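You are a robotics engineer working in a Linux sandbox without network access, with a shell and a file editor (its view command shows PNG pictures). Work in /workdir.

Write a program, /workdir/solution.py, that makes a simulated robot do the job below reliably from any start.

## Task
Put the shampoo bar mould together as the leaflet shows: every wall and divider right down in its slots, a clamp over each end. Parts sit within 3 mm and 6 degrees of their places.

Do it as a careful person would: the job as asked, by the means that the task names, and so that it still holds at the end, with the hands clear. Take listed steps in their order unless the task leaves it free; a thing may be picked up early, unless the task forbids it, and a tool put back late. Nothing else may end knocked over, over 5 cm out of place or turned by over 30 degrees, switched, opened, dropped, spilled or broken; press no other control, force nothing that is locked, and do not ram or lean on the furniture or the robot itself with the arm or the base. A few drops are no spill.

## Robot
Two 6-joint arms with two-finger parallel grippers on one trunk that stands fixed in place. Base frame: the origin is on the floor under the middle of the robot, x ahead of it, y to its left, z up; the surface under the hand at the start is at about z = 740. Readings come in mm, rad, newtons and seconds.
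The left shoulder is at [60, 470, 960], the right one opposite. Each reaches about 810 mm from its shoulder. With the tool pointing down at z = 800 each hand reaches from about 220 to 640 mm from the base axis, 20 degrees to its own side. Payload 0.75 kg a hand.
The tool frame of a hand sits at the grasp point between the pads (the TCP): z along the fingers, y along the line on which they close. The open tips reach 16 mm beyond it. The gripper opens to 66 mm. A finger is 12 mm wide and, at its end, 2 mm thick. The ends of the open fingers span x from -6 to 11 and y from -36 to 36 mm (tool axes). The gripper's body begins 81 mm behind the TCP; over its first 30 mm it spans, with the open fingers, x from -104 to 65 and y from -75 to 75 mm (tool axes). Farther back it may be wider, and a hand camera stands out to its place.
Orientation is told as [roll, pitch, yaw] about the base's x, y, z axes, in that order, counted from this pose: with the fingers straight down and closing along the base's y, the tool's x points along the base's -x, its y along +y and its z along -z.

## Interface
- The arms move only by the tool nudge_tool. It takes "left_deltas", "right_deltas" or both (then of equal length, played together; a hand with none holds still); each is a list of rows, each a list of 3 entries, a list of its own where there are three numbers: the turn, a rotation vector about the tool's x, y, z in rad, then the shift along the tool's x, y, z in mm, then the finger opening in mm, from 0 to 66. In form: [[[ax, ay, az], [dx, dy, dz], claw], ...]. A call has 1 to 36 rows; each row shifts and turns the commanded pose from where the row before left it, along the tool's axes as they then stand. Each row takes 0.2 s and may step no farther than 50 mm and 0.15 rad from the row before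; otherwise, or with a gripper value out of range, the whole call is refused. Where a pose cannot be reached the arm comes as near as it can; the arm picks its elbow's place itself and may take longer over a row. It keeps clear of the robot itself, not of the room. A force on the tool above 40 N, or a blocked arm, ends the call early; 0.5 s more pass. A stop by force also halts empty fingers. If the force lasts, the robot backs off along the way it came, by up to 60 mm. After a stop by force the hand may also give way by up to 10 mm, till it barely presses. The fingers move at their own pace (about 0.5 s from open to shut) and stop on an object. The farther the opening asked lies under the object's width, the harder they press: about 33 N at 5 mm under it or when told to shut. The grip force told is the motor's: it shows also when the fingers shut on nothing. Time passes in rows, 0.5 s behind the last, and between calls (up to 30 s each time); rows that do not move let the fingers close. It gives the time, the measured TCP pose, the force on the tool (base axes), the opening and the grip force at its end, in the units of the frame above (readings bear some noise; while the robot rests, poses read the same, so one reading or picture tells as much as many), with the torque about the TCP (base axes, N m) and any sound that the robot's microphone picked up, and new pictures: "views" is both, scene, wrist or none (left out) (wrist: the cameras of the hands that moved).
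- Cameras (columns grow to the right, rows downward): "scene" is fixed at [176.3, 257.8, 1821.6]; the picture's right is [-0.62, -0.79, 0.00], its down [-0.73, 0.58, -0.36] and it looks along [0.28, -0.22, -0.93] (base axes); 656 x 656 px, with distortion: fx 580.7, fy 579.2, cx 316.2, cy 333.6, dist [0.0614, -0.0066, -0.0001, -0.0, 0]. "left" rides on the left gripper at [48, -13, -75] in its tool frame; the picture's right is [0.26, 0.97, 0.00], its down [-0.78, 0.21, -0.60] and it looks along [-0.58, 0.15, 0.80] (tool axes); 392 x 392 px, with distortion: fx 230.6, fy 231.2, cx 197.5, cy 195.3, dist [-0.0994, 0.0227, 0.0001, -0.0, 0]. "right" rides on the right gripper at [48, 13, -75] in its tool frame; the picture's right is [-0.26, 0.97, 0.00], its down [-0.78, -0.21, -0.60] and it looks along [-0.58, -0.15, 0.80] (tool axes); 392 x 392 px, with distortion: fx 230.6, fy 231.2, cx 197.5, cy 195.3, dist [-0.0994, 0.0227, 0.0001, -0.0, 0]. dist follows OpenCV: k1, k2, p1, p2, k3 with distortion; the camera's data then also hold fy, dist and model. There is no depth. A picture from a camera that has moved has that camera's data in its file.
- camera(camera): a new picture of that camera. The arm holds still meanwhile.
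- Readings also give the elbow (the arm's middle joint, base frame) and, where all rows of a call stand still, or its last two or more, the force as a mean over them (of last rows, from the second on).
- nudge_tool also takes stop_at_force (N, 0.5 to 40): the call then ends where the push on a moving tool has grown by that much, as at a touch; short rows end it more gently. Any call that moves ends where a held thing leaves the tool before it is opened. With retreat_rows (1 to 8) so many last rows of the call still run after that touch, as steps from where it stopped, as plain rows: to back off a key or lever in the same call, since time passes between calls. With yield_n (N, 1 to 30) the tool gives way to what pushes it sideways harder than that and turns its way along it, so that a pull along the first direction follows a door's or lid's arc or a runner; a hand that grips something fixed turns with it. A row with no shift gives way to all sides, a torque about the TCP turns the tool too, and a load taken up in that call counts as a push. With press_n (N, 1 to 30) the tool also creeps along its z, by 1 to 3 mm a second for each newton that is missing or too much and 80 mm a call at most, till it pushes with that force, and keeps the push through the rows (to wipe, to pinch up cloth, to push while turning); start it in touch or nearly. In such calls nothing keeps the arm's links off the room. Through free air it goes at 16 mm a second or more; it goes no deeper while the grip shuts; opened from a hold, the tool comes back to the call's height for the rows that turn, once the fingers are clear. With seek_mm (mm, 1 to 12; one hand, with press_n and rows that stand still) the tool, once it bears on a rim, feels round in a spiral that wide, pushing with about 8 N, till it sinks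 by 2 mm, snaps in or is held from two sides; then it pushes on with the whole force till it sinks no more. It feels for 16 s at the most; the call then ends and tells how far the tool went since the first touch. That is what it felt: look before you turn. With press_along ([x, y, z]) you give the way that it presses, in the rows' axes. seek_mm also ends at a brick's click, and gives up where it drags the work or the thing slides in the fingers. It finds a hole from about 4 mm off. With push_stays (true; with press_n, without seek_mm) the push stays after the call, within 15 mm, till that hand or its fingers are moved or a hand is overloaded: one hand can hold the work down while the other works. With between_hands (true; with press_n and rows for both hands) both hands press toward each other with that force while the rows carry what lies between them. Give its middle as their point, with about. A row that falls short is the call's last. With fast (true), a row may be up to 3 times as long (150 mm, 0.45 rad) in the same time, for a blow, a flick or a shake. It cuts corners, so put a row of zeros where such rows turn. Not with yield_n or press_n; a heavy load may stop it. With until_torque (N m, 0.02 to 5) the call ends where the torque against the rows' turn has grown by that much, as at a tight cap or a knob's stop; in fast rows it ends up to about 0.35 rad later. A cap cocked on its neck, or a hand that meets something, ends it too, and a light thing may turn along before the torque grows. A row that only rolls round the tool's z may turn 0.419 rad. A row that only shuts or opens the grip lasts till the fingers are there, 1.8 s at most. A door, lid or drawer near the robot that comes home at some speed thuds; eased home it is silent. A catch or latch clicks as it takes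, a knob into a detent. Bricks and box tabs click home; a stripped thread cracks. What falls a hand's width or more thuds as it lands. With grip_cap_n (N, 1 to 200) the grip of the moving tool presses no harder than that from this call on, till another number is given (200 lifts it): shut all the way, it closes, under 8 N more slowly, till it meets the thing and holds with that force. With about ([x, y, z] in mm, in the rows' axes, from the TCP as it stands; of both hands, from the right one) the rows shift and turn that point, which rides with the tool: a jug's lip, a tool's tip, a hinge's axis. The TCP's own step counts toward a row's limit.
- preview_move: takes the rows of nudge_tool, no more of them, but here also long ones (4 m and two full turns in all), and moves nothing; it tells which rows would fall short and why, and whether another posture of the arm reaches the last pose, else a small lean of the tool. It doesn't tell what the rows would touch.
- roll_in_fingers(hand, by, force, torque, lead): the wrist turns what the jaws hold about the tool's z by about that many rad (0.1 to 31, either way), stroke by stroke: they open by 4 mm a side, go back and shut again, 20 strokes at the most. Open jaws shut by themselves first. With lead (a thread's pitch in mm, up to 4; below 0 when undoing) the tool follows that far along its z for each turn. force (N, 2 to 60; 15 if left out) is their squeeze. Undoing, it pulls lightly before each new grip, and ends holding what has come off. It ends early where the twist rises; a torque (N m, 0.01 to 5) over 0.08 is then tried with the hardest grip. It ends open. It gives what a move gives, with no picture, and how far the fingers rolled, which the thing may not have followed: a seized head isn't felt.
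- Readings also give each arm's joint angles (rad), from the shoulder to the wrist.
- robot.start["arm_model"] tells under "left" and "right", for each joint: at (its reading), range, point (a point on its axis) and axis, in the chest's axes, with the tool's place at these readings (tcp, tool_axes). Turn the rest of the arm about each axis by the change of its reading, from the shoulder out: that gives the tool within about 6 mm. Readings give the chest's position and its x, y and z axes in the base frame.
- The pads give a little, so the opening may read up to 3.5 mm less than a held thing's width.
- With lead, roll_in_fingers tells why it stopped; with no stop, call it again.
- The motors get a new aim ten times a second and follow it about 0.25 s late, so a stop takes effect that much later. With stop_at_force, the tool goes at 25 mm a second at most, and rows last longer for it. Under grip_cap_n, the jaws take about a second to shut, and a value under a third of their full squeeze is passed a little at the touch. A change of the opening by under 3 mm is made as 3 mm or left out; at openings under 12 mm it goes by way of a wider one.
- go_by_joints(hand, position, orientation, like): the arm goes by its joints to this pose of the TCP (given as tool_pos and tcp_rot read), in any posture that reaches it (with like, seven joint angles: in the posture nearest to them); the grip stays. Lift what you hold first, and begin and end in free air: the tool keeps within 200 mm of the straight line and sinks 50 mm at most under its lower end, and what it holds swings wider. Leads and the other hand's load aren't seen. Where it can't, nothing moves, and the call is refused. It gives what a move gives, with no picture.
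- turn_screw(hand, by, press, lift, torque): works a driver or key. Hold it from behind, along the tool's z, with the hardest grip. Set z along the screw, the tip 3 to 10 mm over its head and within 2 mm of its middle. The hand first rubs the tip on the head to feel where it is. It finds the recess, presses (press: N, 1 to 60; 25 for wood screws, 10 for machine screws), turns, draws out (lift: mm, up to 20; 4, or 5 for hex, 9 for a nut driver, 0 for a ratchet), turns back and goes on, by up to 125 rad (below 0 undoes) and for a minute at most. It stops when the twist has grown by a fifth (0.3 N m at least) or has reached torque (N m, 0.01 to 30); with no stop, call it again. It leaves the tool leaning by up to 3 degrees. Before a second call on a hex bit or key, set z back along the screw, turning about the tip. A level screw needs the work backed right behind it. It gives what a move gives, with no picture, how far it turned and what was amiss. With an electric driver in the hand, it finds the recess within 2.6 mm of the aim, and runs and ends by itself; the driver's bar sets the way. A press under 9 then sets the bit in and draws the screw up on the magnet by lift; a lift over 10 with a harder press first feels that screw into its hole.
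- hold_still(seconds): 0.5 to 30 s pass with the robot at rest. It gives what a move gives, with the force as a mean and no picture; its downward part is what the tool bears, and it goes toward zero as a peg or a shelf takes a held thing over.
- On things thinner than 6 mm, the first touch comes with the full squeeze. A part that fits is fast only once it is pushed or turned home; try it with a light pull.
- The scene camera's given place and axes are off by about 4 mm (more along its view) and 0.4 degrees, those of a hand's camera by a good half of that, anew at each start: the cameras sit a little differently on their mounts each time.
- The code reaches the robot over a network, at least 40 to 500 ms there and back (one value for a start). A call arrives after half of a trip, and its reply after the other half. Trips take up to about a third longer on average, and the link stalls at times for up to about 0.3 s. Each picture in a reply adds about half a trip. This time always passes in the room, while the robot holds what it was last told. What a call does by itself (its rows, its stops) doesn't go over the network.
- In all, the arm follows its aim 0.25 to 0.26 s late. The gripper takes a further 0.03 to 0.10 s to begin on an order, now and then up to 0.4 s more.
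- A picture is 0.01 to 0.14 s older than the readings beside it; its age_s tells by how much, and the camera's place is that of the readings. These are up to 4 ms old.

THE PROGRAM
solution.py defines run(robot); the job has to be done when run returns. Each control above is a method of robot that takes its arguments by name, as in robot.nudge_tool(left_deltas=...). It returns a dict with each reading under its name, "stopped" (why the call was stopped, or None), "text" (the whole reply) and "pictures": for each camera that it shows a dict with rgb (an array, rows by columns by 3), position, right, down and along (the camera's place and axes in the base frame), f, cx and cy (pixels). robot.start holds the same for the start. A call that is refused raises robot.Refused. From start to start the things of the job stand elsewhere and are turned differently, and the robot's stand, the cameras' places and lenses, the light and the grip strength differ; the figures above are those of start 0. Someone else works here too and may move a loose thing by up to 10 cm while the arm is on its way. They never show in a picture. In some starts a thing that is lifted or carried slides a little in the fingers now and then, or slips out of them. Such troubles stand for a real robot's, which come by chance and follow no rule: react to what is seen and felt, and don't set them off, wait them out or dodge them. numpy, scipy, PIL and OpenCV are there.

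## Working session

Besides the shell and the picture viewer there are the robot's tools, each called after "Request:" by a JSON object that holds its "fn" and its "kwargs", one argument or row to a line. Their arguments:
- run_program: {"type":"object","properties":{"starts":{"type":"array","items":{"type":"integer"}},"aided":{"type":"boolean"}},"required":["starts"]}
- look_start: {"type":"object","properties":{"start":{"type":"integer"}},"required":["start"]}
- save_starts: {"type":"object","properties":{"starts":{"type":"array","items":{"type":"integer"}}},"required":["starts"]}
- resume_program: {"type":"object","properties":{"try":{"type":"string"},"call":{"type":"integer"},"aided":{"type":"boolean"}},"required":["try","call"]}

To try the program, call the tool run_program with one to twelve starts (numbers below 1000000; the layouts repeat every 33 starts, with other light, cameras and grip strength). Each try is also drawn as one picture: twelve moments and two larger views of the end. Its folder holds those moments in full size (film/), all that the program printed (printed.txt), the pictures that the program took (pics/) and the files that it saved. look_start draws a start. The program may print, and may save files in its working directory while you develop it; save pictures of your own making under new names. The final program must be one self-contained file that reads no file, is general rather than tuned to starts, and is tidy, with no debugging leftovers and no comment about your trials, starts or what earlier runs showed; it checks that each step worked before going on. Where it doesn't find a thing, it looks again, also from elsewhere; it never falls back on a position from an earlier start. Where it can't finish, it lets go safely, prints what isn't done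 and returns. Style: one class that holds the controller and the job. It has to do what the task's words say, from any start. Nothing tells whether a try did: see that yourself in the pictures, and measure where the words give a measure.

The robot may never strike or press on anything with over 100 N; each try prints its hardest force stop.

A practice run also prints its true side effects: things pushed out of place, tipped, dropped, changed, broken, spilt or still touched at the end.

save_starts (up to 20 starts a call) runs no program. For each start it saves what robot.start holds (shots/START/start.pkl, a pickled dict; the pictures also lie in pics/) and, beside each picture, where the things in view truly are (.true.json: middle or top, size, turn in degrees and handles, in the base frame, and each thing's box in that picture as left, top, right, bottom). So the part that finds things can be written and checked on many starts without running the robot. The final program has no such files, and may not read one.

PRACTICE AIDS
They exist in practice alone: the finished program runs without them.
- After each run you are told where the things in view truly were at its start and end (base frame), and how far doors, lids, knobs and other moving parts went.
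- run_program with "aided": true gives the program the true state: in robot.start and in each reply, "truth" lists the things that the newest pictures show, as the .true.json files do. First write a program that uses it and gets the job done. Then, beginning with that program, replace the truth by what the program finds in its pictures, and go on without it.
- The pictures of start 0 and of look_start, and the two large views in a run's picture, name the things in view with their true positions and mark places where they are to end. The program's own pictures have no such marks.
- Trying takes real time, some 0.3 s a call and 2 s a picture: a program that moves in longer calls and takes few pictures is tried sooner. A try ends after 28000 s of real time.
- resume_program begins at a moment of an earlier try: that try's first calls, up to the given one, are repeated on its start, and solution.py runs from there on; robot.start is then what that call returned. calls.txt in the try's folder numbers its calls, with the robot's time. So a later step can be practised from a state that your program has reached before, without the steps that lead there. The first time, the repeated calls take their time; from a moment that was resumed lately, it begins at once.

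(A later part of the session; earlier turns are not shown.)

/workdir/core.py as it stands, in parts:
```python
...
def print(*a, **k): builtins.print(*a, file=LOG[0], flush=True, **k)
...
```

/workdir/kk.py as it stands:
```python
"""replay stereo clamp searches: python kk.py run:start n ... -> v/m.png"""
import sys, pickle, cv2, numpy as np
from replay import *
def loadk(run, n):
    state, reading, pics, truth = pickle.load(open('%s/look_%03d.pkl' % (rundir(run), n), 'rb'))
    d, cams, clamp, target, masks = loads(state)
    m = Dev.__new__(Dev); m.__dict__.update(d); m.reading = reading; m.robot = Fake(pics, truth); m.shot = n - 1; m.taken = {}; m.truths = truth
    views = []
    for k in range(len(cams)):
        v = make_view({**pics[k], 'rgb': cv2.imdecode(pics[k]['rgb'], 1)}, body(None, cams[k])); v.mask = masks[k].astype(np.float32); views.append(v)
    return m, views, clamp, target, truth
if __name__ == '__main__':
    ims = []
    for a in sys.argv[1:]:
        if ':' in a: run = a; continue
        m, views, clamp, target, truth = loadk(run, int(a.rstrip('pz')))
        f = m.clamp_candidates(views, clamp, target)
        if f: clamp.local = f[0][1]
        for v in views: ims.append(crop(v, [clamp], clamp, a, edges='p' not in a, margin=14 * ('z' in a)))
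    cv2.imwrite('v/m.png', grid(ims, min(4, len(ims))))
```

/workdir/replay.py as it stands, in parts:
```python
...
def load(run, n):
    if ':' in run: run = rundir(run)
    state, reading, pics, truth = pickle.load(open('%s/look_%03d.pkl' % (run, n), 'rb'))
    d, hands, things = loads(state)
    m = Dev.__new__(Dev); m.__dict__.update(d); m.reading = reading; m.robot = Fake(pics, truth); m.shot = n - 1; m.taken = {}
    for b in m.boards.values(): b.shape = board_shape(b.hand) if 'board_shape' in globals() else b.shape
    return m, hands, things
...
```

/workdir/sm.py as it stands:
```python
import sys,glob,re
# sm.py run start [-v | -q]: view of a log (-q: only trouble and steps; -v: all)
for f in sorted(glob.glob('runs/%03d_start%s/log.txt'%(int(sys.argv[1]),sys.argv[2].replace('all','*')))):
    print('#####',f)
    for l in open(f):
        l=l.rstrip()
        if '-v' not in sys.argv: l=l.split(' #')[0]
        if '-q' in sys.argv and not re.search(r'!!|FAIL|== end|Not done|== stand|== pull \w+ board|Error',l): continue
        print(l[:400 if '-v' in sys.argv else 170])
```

Request:
{"fn": "run_program", "kwargs": {
  "starts": [146,152,156,160,166,174,175,183],
  "aided": true
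}}

```text
start 146: the program ran to its end; ended at 3713 s after 1181 calls; force stops 0; side effects: none; picture: runs/034_start146/film.png
truly, at the start (base frame, mm): mould base middle [540.0, -39.0, 752.0], turned 164.0 degrees; mould side middle [509.0, 288.0, 780.0], turned -86.0 degrees; mould end middle [647.0, -283.0, 774.0], turned -89.0 degrees; mould clamp middle [384.0, -323.0, 767.0], turned 127.0 degrees; mould side middle [574.0, 292.0, 780.0], turned -86.0 degrees; mould end middle [651.0, -427.0, 774.0], turned -89.0 degrees; mould clamp middle [415.0, 317.0, 767.0], turned -103.0 degrees; long divider middle [644.0, 296.0, 774.0], turned -86.0 degrees; short divider middle [513.0, -287.0, 780.0], turned -89.0 degrees; short divider middle [516.0, -431.0, 780.0], turned -89.0 degrees; short divider middle [577.0, -285.0, 780.0], turned -89.0 degrees; short divider middle [581.0, -429.0, 780.0], turned -89.0 degrees; parts board middle [549.0, -358.0, 759.0], turned -89.0 degrees; teal t-shirt middle [556.0, -618.0, 776.0], its own corners (two of the hem, then the upper outer ends) [[569.0, -700.0, 746.0], [552.0, -631.0, 745.0], [660.0, -571.0, 745.0], [481.0, -675.0, 745.0]], the middle of its top edge [581.0, -540.0, 750.0], 19% lying open; laundry tub middle [565.0, -626.0, 782.0], turned -90.0 degrees
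truly, at the end (base frame, mm): mould base middle [374.0, 9.0, 752.0], turned 124.0 degrees; mould side middle [421.0, 41.0, 783.0], turned 124.0 degrees; mould end middle [315.0, 95.0, 789.0], turned -146.0 degrees; mould clamp middle [433.0, -77.0, 810.0], turned 35.0 degrees; mould side middle [328.0, -23.0, 783.0], turned -56.0 degrees; mould end middle [434.0, -78.0, 789.0], turned 34.0 degrees; mould clamp middle [252.0, 128.0, 763.0], turned -106.0 degrees; long divider middle [374.0, 9.0, 789.0], turned -55.0 degrees; short divider middle [408.0, -41.0, 795.0], turned 34.0 degrees; short divider middle [386.0, -8.0, 795.0], turned 34.0 degrees; short divider middle [363.0, 25.0, 795.0], turned 34.0 degrees; short divider middle [340.0, 58.0, 795.0], turned 34.0 degrees

start 152: the program ran to its end; ended at 1704 s after 972 calls; force stops 5, the hardest at 46 N; side effects: none; picture: runs/034_start152/film.png
truly, at the start (base frame, mm): mould base middle [509.0, 35.0, 752.0], turned 158.0 degrees; mould side middle [509.0, 346.0, 780.0], turned -92.0 degrees; mould end middle [647.0, -185.0, 774.0], turned -88.0 degrees; mould clamp middle [401.0, -234.0, 767.0], turned 105.0 degrees; mould side middle [574.0, 344.0, 780.0], turned -92.0 degrees; mould end middle [652.0, -329.0, 774.0], turned -88.0 degrees; mould clamp middle [432.0, 372.0, 774.0], turned -49.0 degrees; long divider middle [644.0, 342.0, 774.0], turned -92.0 degrees; short divider middle [512.0, -189.0, 780.0], turned -88.0 degrees; short divider middle [517.0, -333.0, 780.0], turned -88.0 degrees; short divider middle [577.0, -187.0, 780.0], turned -88.0 degrees; short divider middle [582.0, -331.0, 780.0], turned -88.0 degrees; parts board middle [550.0, -260.0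, 759.0], turned -88.0 degrees
truly, at the end (base frame, mm): mould base middle [352.0, 35.0, 752.0], turned 129.0 degrees; mould side middle [395.0, 70.0, 783.0], turned 130.0 degrees; mould end middle [286.0, 116.0, 789.0], turned -141.0 degrees; mould clamp middle [419.0, -46.0, 810.0], turned -141.0 degrees; mould side middle [309.0, -1.0, 783.0], turned -51.0 degrees; mould end middle [420.0, -46.0, 789.0], turned 39.0 degrees; mould clamp middle [286.0, 114.0, 810.0], turned -140.0 degrees; long divider middle [353.0, 35.0, 789.0], turned -50.0 degrees; short divider middle [391.0, -11.0, 795.0], turned 39.0 degrees; short divider middle [365.0, 19.0, 795.0], turned 39.0 degrees; short divider middle [340.0, 50.0, 795.0], turned -141.0 degrees; short divider middle [315.0, 81.0, 795.0], turned 39.0 degrees

start 156: the program ran to its end; ended at 512 s after 226 calls; force stops 9, the hardest at 52 N; side effects: none; picture: runs/034_start156/film.png
truly, at the start (base frame, mm): mould base middle [563.0, 68.0, 752.0], turned -84.0 degrees; mould side middle [520.0, 375.0, 780.0], turned -90.0 degrees; mould end middle [649.0, -175.0, 774.0], turned -90.0 degrees; mould clamp middle [420.0, -208.0, 771.0], turned 37.0 degrees; mould side middle [585.0, 375.0, 780.0], turned -90.0 degrees; mould end middle [647.0, -319.0, 774.0], turned -90.0 degrees; mould clamp middle [427.0, 450.0, 767.0], turned -113.0 degrees; long divider middle [655.0, 375.0, 774.0], turned -90.0 degrees; short divider middle [514.0, -173.0, 780.0], turned -90.0 degrees; short divider middle [512.0, -317.0, 780.0], turned -90.0 degrees; short divider middle [579.0, -174.0, 780.0], turned -90.0 degrees; short divider middle [577.0, -318.0, 780.0], turned -90.0 degrees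; parts board middle [548.0, -246.0, 759.0], turned -90.0 degrees
truly, at the end (base frame, mm): mould base middle [404.0, 52.0, 752.0], turned -63.0 degrees; mould side middle [519.0, 372.0, 780.0], turned -90.0 degrees; mould end middle [649.0, -175.0, 774.0], turned -90.0 degrees; mould clamp middle [420.0, -208.0, 771.0], turned 37.0 degrees; mould side middle [585.0, 375.0, 780.0], turned -90.0 degrees; mould end middle [647.0, -319.0, 774.0], turned -90.0 degrees; mould clamp middle [427.0, 450.0, 767.0], turned -113.0 degrees; long divider middle [655.0, 375.0, 774.0], turned -90.0 degrees; short divider middle [514.0, -173.0, 780.0], turned -90.0 degrees; short divider middle [512.0, -317.0, 780.0], turned -90.0 degrees; short divider middle [579.0, -174.0, 780.0], turned -90.0 degrees; short divider middle [577.0, -318.0, 780.0], turned -90.0 degrees

start 160: the program ran to its end; ended at 1534 s after 899 calls; force stops 4, the hardest at 64 N; side effects: none; picture: runs/034_start160/film.png
truly, at the start (base frame, mm): mould base middle [565.0, 70.0, 752.0], turned -90.0 degrees; mould side middle [514.0, 374.0, 780.0], turned -90.0 degrees; mould end middle [655.0, -163.0, 774.0], turned -90.0 degrees; mould clamp middle [414.0, -269.0, 771.0], turned -5.0 degrees; mould side middle [579.0, 374.0, 780.0], turned -90.0 degrees; mould end middle [655.0, -307.0, 774.0], turned -90.0 degrees; mould clamp middle [419.0, 418.0, 772.0], turned 88.0 degrees; long divider middle [649.0, 375.0, 774.0], turned -90.0 degrees; short divider middle [520.0, -163.0, 780.0], turned -90.0 degrees; short divider middle [520.0, -307.0, 780.0], turned -90.0 degrees; short divider middle [585.0, -163.0, 780.0], turned -90.0 degrees; short divider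 middle [585.0, -307.0, 780.0], turned -90.0 degrees; parts board middle [555.0, -235.0, 759.0], turned -90.0 degrees
truly, at the end (base frame, mm): mould base middle [334.0, 59.0, 752.0], turned -50.0 degrees; mould side middle [377.0, 94.0, 783.0], turned 130.0 degrees; mould end middle [267.0, 139.0, 789.0], turned -140.0 degrees; mould clamp middle [402.0, -22.0, 810.0], turned 40.0 degrees; mould side middle [292.0, 22.0, 783.0], turned -50.0 degrees; mould clamp middle [266.0, 139.0, 810.0], turned -140.0 degrees; long divider middle [335.0, 58.0, 789.0], turned -50.0 degrees; short divider middle [374.0, 12.0, 795.0], turned -140.0 degrees; short divider middle [348.0, 43.0, 795.0], turned 40.0 degrees; short divider middle [322.0, 73.0, 795.0], turned -140.0 degrees; short divider middle [296.0, 104.0, 795.0], turned 40.0 degrees

start 166: the program ran to its end; ended at 1887 s after 937 calls; force stops 8, the hardest at 62 N; side effects: none; picture: runs/034_start166/film.png
truly, at the start (base frame, mm): mould base middle [528.0, 17.0, 752.0], turned 168.0 degrees; mould side middle [523.0, 293.0, 780.0], turned -91.0 degrees; mould end middle [655.0, -263.0, 774.0], turned -90.0 degrees; mould clamp middle [370.0, -315.0, 747.0], turned 112.0 degrees; mould side middle [588.0, 293.0, 780.0], turned -91.0 degrees; mould end middle [655.0, -407.0, 774.0], turned -90.0 degrees; mould clamp middle [392.0, 353.0, 767.0], turned -152.0 degrees; long divider middle [658.0, 292.0, 774.0], turned -91.0 degrees; short divider middle [520.0, -263.0, 780.0], turned -90.0 degrees; short divider middle [520.0, -407.0, 780.0], turned -90.0 degrees; short divider middle [585.0, -263.0, 780.0], turned -90.0 degrees; short divider middle [585.0, -407.0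, 780.0], turned -90.0 degrees; parts board middle [558.0, 293.0, 759.0], turned -91.0 degrees; parts board middle [555.0, -335.0, 759.0], turned -90.0 degrees
truly, at the end (base frame, mm): mould base middle [366.0, 6.0, 752.0], turned 132.0 degrees; mould side middle [408.0, 43.0, 783.0], turned 132.0 degrees; mould end middle [296.0, 84.0, 789.0], turned -138.0 degrees; mould clamp middle [437.0, -71.0, 810.0], turned 42.0 degrees; mould side middle [325.0, -32.0, 783.0], turned -48.0 degrees; mould end middle [438.0, -72.0, 789.0], turned 42.0 degrees; mould clamp middle [296.0, 84.0, 810.0], turned 43.0 degrees; long divider middle [367.0, 6.0, 789.0], turned -48.0 degrees; short divider middle [407.0, -39.0, 795.0], turned 42.0 degrees; short divider middle [380.0, -9.0, 795.0], turned 42.0 degrees; short divider middle [354.0, 20.0, 795.0], turned -138.0 degrees; short divider middle [327.0, 50.0, 795.0], turned 42.0 degrees

start 174: the program ran to its end; ended at 3680 s after 1138 calls; force stops 0; side effects: md clamp1 is still touched; picture: runs/034_start174/film.png
truly, at the start (base frame, mm): mould base middle [525.0, -40.0, 752.0], turned -167.0 degrees; mould side middle [490.0, 254.0, 780.0], turned -78.0 degrees; mould end middle [655.0, -261.0, 774.0], turned -91.0 degrees; mould clamp middle [409.0, -358.0, 754.0], turned 135.0 degrees; mould side middle [554.0, 267.0, 780.0], turned -78.0 degrees; mould end middle [652.0, -405.0, 774.0], turned -91.0 degrees; mould clamp middle [346.0, 275.0, 767.0], turned -35.0 degrees; long divider middle [623.0, 281.0, 774.0], turned -78.0 degrees; short divider middle [520.0, -258.0, 780.0], turned -91.0 degrees; short divider middle [517.0, -402.0, 780.0], turned -91.0 degrees; short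 divider middle [585.0, -259.0, 780.0], turned -91.0 degrees; short divider middle [582.0, -403.0, 780.0], turned -91.0 degrees; parts board middle [553.0, -331.0, 759.0], turned -91.0 degrees; parts board middle [525.0, 261.0, 759.0], turned -78.0 degrees; teal t-shirt middle [556.0, -618.0, 776.0], its own corners (two of the hem, then the upper outer ends) [[569.0, -700.0, 746.0], [552.0, -631.0, 745.0], [660.0, -571.0, 745.0], [481.0, -675.0, 745.0]], the middle of its top edge [581.0, -540.0, 750.0], 19% lying open
truly, at the end (base frame, mm): mould base middle [337.0, 9.0, 752.0], turned 135.0 degrees; mould side middle [376.0, 49.0, 783.0], turned 135.0 degrees; mould end middle [263.0, 84.0, 789.0], turned -135.0 degrees; mould clamp middle [410.0, -65.0, 810.0], turned 45.0 degrees; mould side middle [297.0, -31.0, 783.0], turned -45.0 degrees; mould end middle [412.0, -65.0, 789.0], turned 45.0 degrees; mould clamp middle [218.0, 121.0, 763.0], turned -118.0 degrees; long divider middle [337.0, 10.0, 789.0], turned -45.0 degrees; short divider middle [379.0, -33.0, 795.0], turned 45.0 degrees; short divider middle [351.0, -5.0, 795.0], turned 45.0 degrees; short divider middle [323.0, 24.0, 795.0], turned -135.0 degrees; short divider middle [294.0, 52.0, 795.0], turned 45.0 degrees

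start 175: the program ran to its end; ended at 1252 s after 733 calls; force stops 1, the hardest at 44 N; side effects: none; picture: runs/034_start175/film.png
truly, at the start (base frame, mm): mould base middle [528.0, 114.0, 752.0], turned -7.0 degrees; mould side middle [552.0, 383.0, 780.0], turned -86.0 degrees; mould end middle [705.0, -163.0, 774.0], turned -90.0 degrees; mould clamp middle [505.0, -235.0, 774.0], turned -90.0 degrees; mould side middle [617.0, 387.0, 780.0], turned -86.0 degrees; mould end middle [705.0, -307.0, 774.0], turned -90.0 degrees; mould clamp middle [407.0, 393.0, 767.0], turned -13.0 degrees; long divider middle [687.0, 392.0, 774.0], turned -86.0 degrees; short divider middle [570.0, -163.0, 780.0], turned -90.0 degrees; short divider middle [570.0, -307.0, 780.0], turned -90.0 degrees; short divider middle [635.0, -163.0, 780.0], turned -90.0 degrees; short divider middle [635.0, -307.0, 780.0], turned -90.0 degrees; parts board middle [605.0, -235.0, 759.0], turned -90.0 degrees
truly, at the end (base frame, mm): mould base middle [377.0, 54.0, 752.0], turned -40.0 degrees; mould side middle [413.0, 97.0, 783.0], turned 140.0 degrees; mould end middle [297.0, 121.0, 789.0], turned -130.0 degrees; mould clamp middle [457.0, -14.0, 810.0], turned -131.0 degrees; mould side middle [341.0, 11.0, 783.0], turned -40.0 degrees; mould end middle [457.0, -15.0, 789.0], turned 50.0 degrees; mould clamp middle [296.0, 121.0, 810.0], turned -130.0 degrees; long divider middle [378.0, 53.0, 789.0], turned -40.0 degrees; short divider middle [423.0, 14.0, 795.0], turned -130.0 degrees; short divider middle [393.0, 40.0, 795.0], turned 50.0 degrees; short divider middle [362.0, 66.0, 795.0], turned -130.0 degrees; short divider middle [331.0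, 92.0, 795.0], turned 50.0 degrees

start 183: the program ran to its end; ended at 1085 s after 590 calls; force stops 4, the hardest at 47 N; side effects: none; picture: runs/034_start183/film.png
truly, at the start (base frame, mm): mould base middle [515.0, -44.0, 752.0], turned 28.0 degrees; mould side middle [504.0, 263.0, 780.0], turned -97.0 degrees; mould end middle [649.0, -268.0, 774.0], turned -89.0 degrees; mould clamp middle [374.0, -386.0, 763.0], turned -82.0 degrees; mould side middle [569.0, 256.0, 780.0], turned -97.0 degrees; mould end middle [652.0, -412.0, 774.0], turned -89.0 degrees; mould clamp middle [457.0, 379.0, 756.0], turned 119.0 degrees; long divider middle [639.0, 248.0, 774.0], turned -97.0 degrees; short divider middle [514.0, -270.0, 780.0], turned -89.0 degrees; short divider middle [517.0, -414.0, 780.0], turned -89.0 degrees; short divider middle [579.0, -269.0, 780.0], turned -89.0 degrees; short divider middle [582.0, -413.0, 780.0], turned -89.0 degrees; parts board middle [551.0, -342.0, 759.0], turned -89.0 degrees; parts board middle [539.0, 259.0, 759.0], turned -97.0 degrees
truly, at the end (base frame, mm): mould base middle [352.0, -6.0, 752.0], turned -55.0 degrees; mould side middle [398.0, 27.0, 783.0], turned 125.0 degrees; mould end middle [291.0, 80.0, 789.0], turned -145.0 degrees; mould clamp middle [383.0, -375.0, 747.0], turned -73.0 degrees; mould side middle [306.0, -38.0, 783.0], turned -55.0 degrees; mould end middle [413.0, -91.0, 789.0], turned 35.0 degrees; mould clamp middle [457.0, 379.0, 756.0], turned 119.0 degrees; long divider middle [352.0, -6.0, 789.0], turned -54.0 degrees; short divider middle [387.0, -55.0, 795.0], turned 35.0 degrees; short divider middle [363.0, -22.0, 795.0], turned 35.0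 degrees; short divider middle [340.0, 11.0, 795.0], turned 35.0 degrees; short divider middle [317.0, 44.0, 795.0], turned 36.0 degrees; parts board middle [539.0, 259.0, 759.0], turned -97.0 degrees
```

```bash
cd /workdir; python sm.py 34 156 | cut -c1-170 | tail -32; python sm.py 34 183 | cut -c1-150 | sed -n '/== stand/,$p' | head -50
```

```text
    L30 base 0.98 abs [-3.5 5.9] yaw -61 true -62
    L31 side 0.73 rel [-219.7 190.4 -66.2]
  !! stop left [463 90 771] t 306.5 ): the force on the tool passed its limit at 45 N  []
  !! SETBACK the side wall is not in the fingers t 307.9 L 31 l w 15.4 z 771 r w 65.9 z 911
    C32 scene base [0.92 0.72] abs [-1.6 -0.9] yaw -62 true -62
== pick left side [458 83 725] t 326.4
    L33 base 0.89 abs [-3.8 5.8] yaw -62 true -63
    L34 side 0.66 rel [-220.8 188.1 -67.2]
  !! stop left [466 90 773] t 352.7 ): the force on the tool passed its limit at 43 N  []
  !! SETBACK the side wall is not in the fingers t 354.5 L 34 l w 15.4 z 773 r w 65.9 z 905
    C35 scene base [0.93 0.72] abs [-1.5 -0.8] yaw -63 true -63
== pick left side [461 83 725] t 373.1
    L36 base 0.87 abs [-3.2 5.9] yaw -62 true -63
    L37 side 0.80 rel [-222.9 185.0 -70.1]
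  !! stop left [462 97 772] t 393.0 ): the force on the tool passed its limit at 40 N  []
  !! stop left [463 86 773] t 399.1 ): the force on the tool passed its limit at 48 N  []
  !! SETBACK the side wall is not in the fingers t 399.1 L 37 l w 22.7 z 773 r w 65.9 z 911
    C38 scene base [0.94 0.74] abs [-3.3 -1.3] yaw -63 true -63
== pick left side [461 82 724] t 417.4
    L39 base 0.90 abs [-2.9 4.9] yaw -62 true -63
    L40 side 0.76 rel [-218.3 186.3 -70.4]
  !! stop left [461 98 773] t 438.8 ): the force on the tool passed its limit at 40 N  []
  !! stop left [463 88 773] t 444.8 ): the force on the tool passed its limit at 52 N  []
  !! SETBACK the side wall is not in the fingers t 444.8 L 40 l w 18.6 z 773 r w 65.9 z 910
    C41 scene base [0.94 0.74] abs [-2.8 -0.8] yaw -63 true -63
== pick left side [459 85 722] t 463.2
    L42 base 0.89 abs [-2.9 5.3] yaw -62 true -63
    L43 side 0.69 rel [-219.6 186.0 -70.7]
  !! stop left [466 92 773] t 485.6 ): the force on the tool passed its limit at 40 N  []
  !! SETBACK the side wall is not in the fingers t 492.0 L 43 l w 15.4 z 773 r w 65.9 z 910
Not done, as the side wall is not in the fingers: side wall, side wall, end wall, end wall, long divider, short divider, short divider, short divider, short divider, clam
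== end t 511.6 fitted 0
== stand up right
    L91 clamp 0.78 abs [0.8 -0.0 2.2] dyaw -1 tilt 82
    L92 clamp 0.83 abs [1.2 -0.2 2.2] dyaw -1 tilt 82
  !! stop right [444 -365 794] t 772.6 ): the force on the tool passed its limit at 47 N  []
  !! SETBACK the clamp is not in the fingers t 782.7 L 92 l w 66.0 z 971 r w 0.0 z 794
    C93 scene base [0.93 0.65] abs [0.1 -7.1] yaw -55 true -55
    L94 board 0.92 abs [5.2 -8.7] yaw -91 true -90
    L95 board 0.90 abs [5.1 -8.6] yaw -91 true -90
    K96 at [410 -385] [0.85 0.69] abs [5.3 -3.9 0.8] dyaw -1 tilt 82 up [-0.05 0.96 0.26] 7s
== stand up right
    L97 clamp 0.79 abs [3.2 -2.7 1.5] dyaw -1 tilt 82
    L98 clamp 0.81 abs [3.4 -2.9 1.4] dyaw -1 tilt 82
  !! stop right [443 -365 794] t 836.3 ): the force on the tool passed its limit at 40 N  []
  !! stop right [443 -365 794] t 841.0 ): the force on the tool passed its limit at 40 N  []
  !! SETBACK the clamp is not in the fingers t 844.6 L 98 l w 66.0 z 971 r w 0.0 z 794
    C99 scene base [0.93 0.65] abs [0.1 -7.1] yaw -55 true -55
    L100 board 0.93 abs [6.7 -15.9] yaw -92 true -91
    L101 board 0.90 abs [6.6 -15.6] yaw -92 true -91
    K102 at [408 -384] [0.82 0.75] abs [7.5 -10.6 -3.1] dyaw -2 tilt 82 up [-0.10 0.96 0.27] 19s
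== stand up right
    L103 clamp 0.79 abs [3.6 -7.8 1.9] dyaw -2 tilt 82
    L104 clamp 0.80 abs [3.9 -7.9 1.8] dyaw -2 tilt 82
  !! stop right [436 -363 788] t 912.2 ): the force on the tool passed its limit at 41 N  []
  !! SETBACK the clamp is not in the fingers t 917.9 L 104 l w 66.0 z 971 r w 0.0 z 788
    C105 scene base [0.93 0.65] abs [0.1 -7.1] yaw -55 true -55
    L106 board 0.94 abs [5.3 -18.8] yaw -92 true -91
    L107 board 0.83 abs [5.4 -18.6] yaw -93 true -91
    K108 at [409 -385] [0.79 0.72] abs [6.4 -12.9 -1.3] dyaw -2 tilt 90 up [-0.13 0.96 0.26] 7s
== stand up right
    L109 clamp 0.78 abs [6.4 -15.3 -3.5] dyaw -1 tilt 90
    L110 clamp 0.83 abs [5.3 -15.2 -3.5] dyaw -2 tilt 90
  !! SETBACK the clamp is not in the fingers t 982.9 L 110 l w 66.0 z 971 r w 0.0 z 767
    C111 scene base [0.93 0.65] abs [0.1 -7.1] yaw -55 true -55
    L112 board 0.91 abs [-3.4 -31.2] yaw -93 true -92
    L113 board 0.88 abs [-3.2 -30.7] yaw -94 true -92
    K114 at [392 -355] [0.79 0.77] abs [-2.4 -25.8 -8.1] dyaw -3 tilt 90 up [-0.11 0.99 -0.05] 7s
== stand up right
    L115 clamp 0.83 abs [-2.7 -21.8 -6.8] dyaw -2 tilt 90
  !! SETBACK the clamp is out of reach t 1022.7 L 115 l w 66.0 z 971 r w 66.0 z 885
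    C116 scene base [0.93 0.66] abs [0.1 -7.1] yaw -55 true -55
== stand up right
    L117 clamp 0.82 abs [-2.9 -22.1 -6.8] dyaw -2 tilt 90
  !! SETBACK the clamp is out of reach t 1040.6 L 117 l w 66.0 z 971 r w 66.0 z 885
    C118 scene base [0.93 0.65] abs [0.1 -7.1] yaw -55 true -55
== stand up right
    L119 clamp 0.82 abs [-2.8 -22.2 -6.8] dyaw -2 tilt 90
  !! SETBACK the clamp is out of reach t 1058.4 L 119 l w 66.0 z 971 r w 66.0 z 886
    C120 scene base [0.93 0.65] abs [0.1 -7.1] yaw -55 true -55
== stand up right
    L121 clamp 0.84 abs [-2.8 -22.2 -6.9] dyaw -2 tilt 90
```

```bash
cd /workdir && python sm.py 34 156 | cut -c1-170 | head -45; cat runs/034_start156/calls.txt | sed -n 60,100p | cut -c1-150
```

```text
##### runs/034_start156/log.txt
    C1 scene base [0.91 0.69] abs [-3.8 -1.4] yaw -84 true -84
    C2 scene board [0.87 0.61]
    C3 scene board [0.92 0.61]
    L4 board 0.85 abs [-3.9 -2.2] yaw -90 true -90
    L5 board 0.86 abs [-3.9 -2.2] yaw -90 true -90
    K6 at [443 319] [0.84 0.78] abs [-4.2 -0.6 0.1] dyaw -0 tilt 4 up [0.04 0.01 1.00] 4s
    L7 board 0.92 abs [-1.9 -0.0] yaw -89 true -90
    L8 board 0.88 abs [-1.9 -0.1] yaw -89 true -90
    K9 at [426 -218] [0.86 0.57] abs [-2.6 -2.5 0.2] dyaw 1 tilt 9 up [0.11 -0.11 0.99] 5s
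== pull left base [559.2 66.6] -84 -> [398.6 65.4] -62 room [21 21 21 21 15 10 18]
    L10 base 0.76 abs [-7.1 1.1] yaw -83 true -84
    L11 base 0.65 abs [-7.1 1.1] yaw -83 true -84
    L12 base 0.80 abs [-5.3 1.5] yaw -83 true -84
    L13 base 0.80 abs [-4.3 1.1] yaw -83 true -84
    L14 base 0.80 abs [-4.2 1.0] yaw -83 true -84
    L15 base 0.80 abs [-4.2 0.9] yaw -83 true -84
    L16 base 0.79 abs [-3.8 4.5] yaw -77 true -78
    L17 base 0.78 abs [-0.6 6.6] yaw -67 true -68
    L18 base 0.77 abs [-1.1 8.2] yaw -61 true -62
    L19 base 0.94 abs [-3.6 6.7] yaw -61 true -62
   now [395.4 60.7] -61
== pick left side [517 374 780] t 122.3
    L20 base 0.90 abs [-3.6 6.6] yaw -61 true -62
    L21 side 0.94 abs [-4.1 -0.4 0.0] dyaw 0 tilt 0
  plan cost 0.10 tilt 0 lean -18 tips [0 0 7] w 11.3
  !! stop left [510 372 892] t 149.0 e tool; the commanded pose is now the measured one []
  !! SETBACK the left arm was stopped on its way t 149.0 L 21 l w 0.0 z 892 r w 65.9 z 907
    C22 scene base [0.75 0.56] abs [-3.8 -1.8] yaw -62 true -62
== pick left side [445 78 783] t 169.0
    L23 FAIL base 0.00 abs [-3.8 -1.8] yaw -62 true -62
  !! SETBACK the base is not where it was t 183.6 L 23 l w 65.6 z 869 r w 65.9 z 910
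    C24 scene base [0.75 0.57] abs [-3.8 -1.7] yaw -62 true -62
== pick left side [445 78 783] t 198.6
    L25 FAIL base 0.00 abs [-3.8 -1.7] yaw -62 true -62
  !! SETBACK the base is not where it was t 213.0 L 25 l w 65.6 z 869 r w 65.9 z 910
    C26 scene base [0.75 0.56] abs [-3.8 -1.7] yaw -62 true -62
== pick left side [445 78 783] t 229.0
    L27 base 0.76 abs [-2.9 5.2] yaw -61 true -62
    L28 side 0.66 rel [-216.7 189.7 -70.9]
  !! stop left [464 93 772] t 255.6 ): the force on the tool passed its limit at 40 N  []
  !! stop left [461 89 772] t 259.4 ): the force on the tool passed its limit at 43 N  []
  !! SETBACK the side wall is not in the fingers t 259.4 L 28 l w 15.4 z 772 r w 65.9 z 905
    C29 scene base [0.96 0.71] abs [-2.7 -0.9] yaw -62 true -62
== pick left side [458 84 725] t 278.5
60 122.3 s nudge_tool
61 130.5 s nudge_tool
62 131.7 s nudge_tool
63 133.3 s nudge_tool
64 136.9 s nudge_tool
65 138.1 s nudge_tool
66 138.4 s camera
67 139.0 s camera
68 141.1 s nudge_tool
69 143.3 s nudge_tool
70 144.7 s nudge_tool
71 146.9 s nudge_tool
72 149.0 s nudge_tool
73 150.3 s nudge_tool
74 151.8 s nudge_tool
75 152.8 s go_by_joints
76 153.8 s nudge_tool
77 161.8 s nudge_tool
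78 163.2 s nudge_tool
79 164.4 s nudge_tool
80 168.0 s nudge_tool
81 169.0 s nudge_tool
82 169.3 s camera
83 177.0 s nudge_tool
84 178.6 s nudge_tool
85 182.4 s nudge_tool
86 183.6 s nudge_tool
87 183.9 s camera
88 187.8 s nudge_tool
89 188.8 s nudge_tool
90 193.0 s nudge_tool
91 194.2 s nudge_tool
92 197.6 s nudge_tool
93 198.6 s nudge_tool
94 198.8 s camera
95 206.5 s nudge_tool
96 208.1 s nudge_tool
97 212.0 s nudge_tool
98 213.0 s nudge_tool
99 213.3 s camera
100 217.6 s nudge_tool
```

```bash
cd /workdir && for s in 146 174; do python sm.py 34 $s | cut -c1-150 | sed -n '/== DROP left/,$p' | head -42; done; python sm.py 34 183 | cut -c1-150 | grep -B6 -m1 "== stand"
```

```text
== DROP left [302 93 847] on base [-106 -7 107]
  !! SETBACK the clamp has slipped out of the fingers t 858.5 L 101 l w 0.0 z 852 r w 66.0 z 958
    C102 scene base [0.92 0.60] abs [-5.4 1.1] yaw -56 true 124
    L103 base 0.89 abs [-8.7 1.9] yaw -55 true 124
    L104 base 0.93 abs [-8.7 1.8] yaw -55 true 124
    K105 at [260 106] [0.61 0.59] abs [-33.7 38.1 16.1] dyaw -3 tilt 0 up [-0.03 -0.12 0.99] 36s
    L106 base 0.95 abs [-8.8 1.7] yaw -55 true 124
    L107 base 0.95 abs [-8.8 1.7] yaw -55 true 124
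    K108 at [337 67] [0.54 0.53] abs [79.2 -72.4 62.6] dyaw -40 tilt 157 up [-0.04 -0.09 1.00] 66s
    L109 base 0.91 abs [-8.8 1.7] yaw -55 true 124
    L110 base 0.93 abs [-8.8 1.6] yaw -55 true 124
    K111 at [308 192] [0.60 0.56] abs [-20.6 -33.4 -15.1] dyaw 2 tilt 157 up [0.03 -0.05 1.00] 36s
    L112 base 0.91 abs [-8.6 1.5] yaw -55 true 124
    L113 base 0.91 abs [-8.6 1.5] yaw -55 true 124
    K114 at [308 -8] [0.51 0.48] abs [122.1 22.4 60.1] dyaw 23 tilt 157 up [0.07 -0.01 1.00] 61s
    L115 base 0.96 abs [-8.7 1.5] yaw -55 true 124
    L116 base 0.90 abs [-8.6 1.4] yaw -55 true 124
    K117 at [408 92] [0.63 0.52] abs [33.1 -22.0 39.2] dyaw 53 tilt 157 up [-0.29 -0.03 -0.96] 55s
    L118 base 0.92 abs [-8.7 1.5] yaw -55 true 124
    L119 base 0.96 abs [-8.7 1.5] yaw -55 true 124
    K120 at [260 192] [0.52 0.50] abs [-10.7 0.9 -21.3] dyaw 7 tilt 157 up [-0.13 0.99 -0.01] 30s
    L121 board 0.83 abs [-7.1 1.0] yaw -86 true -87
    L122 board 0.86 abs [-7.1 0.9] yaw -86 true -87
    K123 at [408 192] [0.42 0.38] abs [73.2 -52.2 23.4] dyaw -54 tilt 157 up [-0.49 -0.03 0.87] 32s
    L124 base 0.92 abs [-8.7 1.5] yaw -55 true 124
    L125 base 0.90 abs [-8.7 1.5] yaw -55 true 124
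    K126 at [260 -8] [0.53 0.53] abs [-60.6 -55.6 -76.2] dyaw -77 tilt 0 up [-0.22 0.02 0.97] 42s
    L127 base 0.96 abs [-8.6 1.4] yaw -55 true 124
    L128 base 0.93 abs [-8.6 1.4] yaw -55 true 124
    K129 at [408 -8] [0.58 0.55] abs [11.1 -93.2 73.9] dyaw 50 tilt 157 up [-0.50 -0.01 0.87] 59s
  !! SETBACK the clamp is not to be found t 1219.0 L 129 l w 65.8 z 968 r w 66.0 z 970
    C130 scene base [0.93 0.62] abs [-5.4 0.7] yaw -56 true 124
    L131 base 0.89 abs [-7.8 1.7] yaw -55 true 124
    L132 base 0.93 abs [-7.8 1.7] yaw -55 true 124
    K133 at [260 106] [0.52 0.50] abs [147.0 24.3 -10.8] dyaw 8 tilt 157 up [-0.28 0.95 0.12] 38s
    L134 base 0.94 abs [-7.9 1.7] yaw -55 true 124
    L135 base 0.96 abs [-7.9 1.7] yaw -55 true 124
    K136 at [337 67] [0.54 0.49] abs [87.9 -53.3 60.1] dyaw -57 tilt 157 up [-0.58 0.82 0.03] 63s
    L137 base 0.92 abs [-7.9 1.7] yaw -55 true 124
    L138 base 0.95 abs [-8.0 1.7] yaw -55 true 124
    K139 at [308 192] [0.55 0.50] abs [-27.3 -61.5 -0.1] dyaw 3 tilt 157 up [-0.17 0.07 0.98] 24s
    L140 base 0.91 abs [-8.0 1.7] yaw -55 true 124
== DROP left [278 99 881] on base [-112 15 141]
  !! SETBACK the left arm was stopped on its way t 941.5 L 96 l w 0.0 z 905 r w 65.9 z 987
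    C97 scene base [0.90 0.61] abs [3.0 -5.2] yaw -45 true 135
    L98 base 0.93 abs [7.8 -2.8] yaw -47 true 135
    L99 base 0.92 abs [7.7 -2.8] yaw -47 true 135
    K100 at [320 81] [0.56 0.51] abs [3.0 -40.7 -28.4] dyaw -2 tilt 163 up [-0.53 0.00 0.85] 74s
    L101 base 0.96 abs [7.7 -2.8] yaw -47 true 135
    L102 base 0.95 abs [7.7 -2.7] yaw -47 true 135
    K103 at [290 159] [0.60 0.58] abs [-7.4 -7.0 -16.3] dyaw -0 tilt 163 up [-0.23 0.10 0.97] 46s
    L104 base 0.95 abs [7.6 -2.7] yaw -47 true 135
    L105 base 0.96 abs [7.7 -2.8] yaw -47 true 135
    K106 at [276 97] [0.58 0.58] abs [90.0 -65.8 52.9] dyaw -18 tilt 163 up [-0.02 0.02 -1.00] 49s
    L107 base 0.91 abs [7.6 -2.6] yaw -47 true 135
    L108 base 0.90 abs [7.6 -2.6] yaw -47 true 135
    K109 at [276 -3] [0.53 0.46] abs [10.0 6.3 -26.7] dyaw 3 tilt 163 up [-0.22 0.96 -0.15] 70s
    L110 base 0.95 abs [7.6 -2.6] yaw -47 true 135
    L111 base 0.88 abs [7.5 -2.5] yaw -47 true 135
    K112 at [376 97] [0.55 0.55] abs [85.1 -48.8 80.4] dyaw -12 tilt 163 up [0.23 0.97 -0.04] 48s
    L113 base 0.96 abs [7.5 -2.5] yaw -47 true 135
    L114 base 0.85 abs [7.5 -2.6] yaw -47 true 135
    K115 at [260 197] [0.60 0.59] abs [-11.0 -21.0 -29.7] dyaw -2 tilt 163 up [0.07 -0.07 0.99] 33s
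    L116 base 0.92 abs [7.5 -2.5] yaw -47 true 135
    L117 base 0.86 abs [7.5 -2.4] yaw -46 true 135
    K118 at [376 -3] [0.55 0.46] abs [-81.4 89.2 -35.2] dyaw 3 tilt 0 up [-0.19 0.98 -0.05] 71s
    L119 board 0.90 abs [6.4 -2.9] yaw -79 true -78
    L120 board 0.96 abs [6.4 -2.9] yaw -79 true -78
    K121 at [376 197] [0.58 0.52] abs [7.8 -13.6 -26.8] dyaw 7 tilt 163 up [-0.56 0.08 0.82] 28s
  !! SETBACK the clamp is not to be found t 1267.3 L 121 l w 65.9 z 929 r w 65.9 z 971
    C122 scene base [0.90 0.62] abs [4.5 -7.1] yaw -45 true 135
    L123 base 0.93 abs [6.5 -4.0] yaw -47 true 135
    L124 base 0.94 abs [6.6 -3.9] yaw -47 true 135
    K125 at [320 81] [0.56 0.55] abs [5.0 -10.2 -10.9] dyaw -2 tilt 163 up [0.19 0.98 0.01] 43s
    L126 base 0.95 abs [6.6 -3.9] yaw -47 true 135
    L127 base 0.95 abs [6.6 -3.9] yaw -47 true 135
    K128 at [290 159] [0.61 0.59] abs [-23.2 -32.2 -19.2] dyaw -0 tilt 163 up [-0.28 0.12 0.95] 34s
    L129 base 0.95 abs [6.6 -3.9] yaw -47 true 135
    L130 base 0.96 abs [6.7 -3.8] yaw -47 true 135
    K131 at [276 97] [0.60 0.59] abs [-81.0 95.4 23.3] dyaw -4 tilt 0 up [-0.03 0.04 -1.00] 40s
    L132 base 0.89 abs [6.7 -3.8] yaw -47 true 135
    L133 base 0.89 abs [6.8 -3.7] yaw -47 true 135
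    K134 at [276 -3] [0.48 0.46] abs [159.5 19.0 60.8] dyaw -39 tilt 163 up [-0.60 0.79 -0.09] 61s
    L135 base 0.96 abs [6.8 -3.7] yaw -47 true 135
== DROP right [377 -370 881] on base [311 -209 141]
  !! SETBACK the right arm was stopped on its way t 718.4 L 86 l w 66.0 z 945 r w 0.0 z 904
    C87 scene base [0.93 0.66] abs [0.1 -7.0] yaw -55 true -55
    L88 board 0.90 abs [2.7 -5.1] yaw -90 true -89
    L89 board 0.89 abs [2.7 -5.1] yaw -90 true -89
    K90 at [416 -391] [0.86 0.66] abs [2.5 -0.1 2.1] dyaw -1 tilt 82 up [-0.04 0.97 0.25] 6s
== stand up right
```

```bash
cd /workdir && python - <<'E'
import json,glob,collections
seen=collections.defaultdict(set)
for f in glob.glob('shots/*/pics/*scene*.true.json')+glob.glob('shots/*/*scene*.true.json'):
    d=json.load(open(f)); d=d['things'] if isinstance(d,dict) and 'things' in d else d
    for t in d:
        if not any(k in t['name'] for k in ('mould','divider','parts board')):
            seen[(t['name'],tuple(t.get('centre',t.get('middle',[]))),tuple(t.get('size',[])),t.get('yaw'))].add(int(f.split('/')[1]))
for k,v in sorted(seen.items(),key=str): print(k,sorted(v)[:14],len(v))
E
python kk.py 34:146 105p 111p 34:174 103p 106p >/dev/null; cp v/m.png v/m1.png; python replay.py 34:183 91 92 115 | cut -c1-100; python - <<'E'
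import cv2,numpy as np
a=cv2.imread('/workdir/v/m1.png'); b=cv2.imread('/workdir/v/m.png')
a=np.hstack([a[:400,:400],a[:400,800:1200],a[400:,:400]])
cv2.imwrite('/workdir/v/m.png',np.vstack([a,b]))
E
```

```text
('laundry tub', (565.0, -626.0, 782.0), (200.0, 320.0, 85.0), -90.0) [1, 4, 17, 19, 39] 5
('leaflet', (820.0, 125.0, 873.0), (420.0, 193.0, 265.0), -90.0) [7] 1
('teal t-shirt', (556.0, -518.0, 776.0), (), None) [2, 28] 2
('teal t-shirt', (556.0, -568.0, 776.0), (), None) [16] 1
('teal t-shirt', (556.0, -618.0, 776.0), (), None) [1, 4, 17, 19, 25, 39] 6
    L91 clamp 0.78 abs [0.8 -0.0 2.2] dyaw -1 tilt 82 # board 243/296 *clamp 205/257 0.2s right jump
    L92 clamp 0.83 abs [1.2 -0.2 2.2] dyaw -1 tilt 82 # board 107/161 *clamp 265/316 0.1s right jump
    L115 clamp 0.83 abs [-2.7 -21.8 -6.8] dyaw -2 tilt 90 # board 244/263 *clamp 174/205 0.1s right 
```

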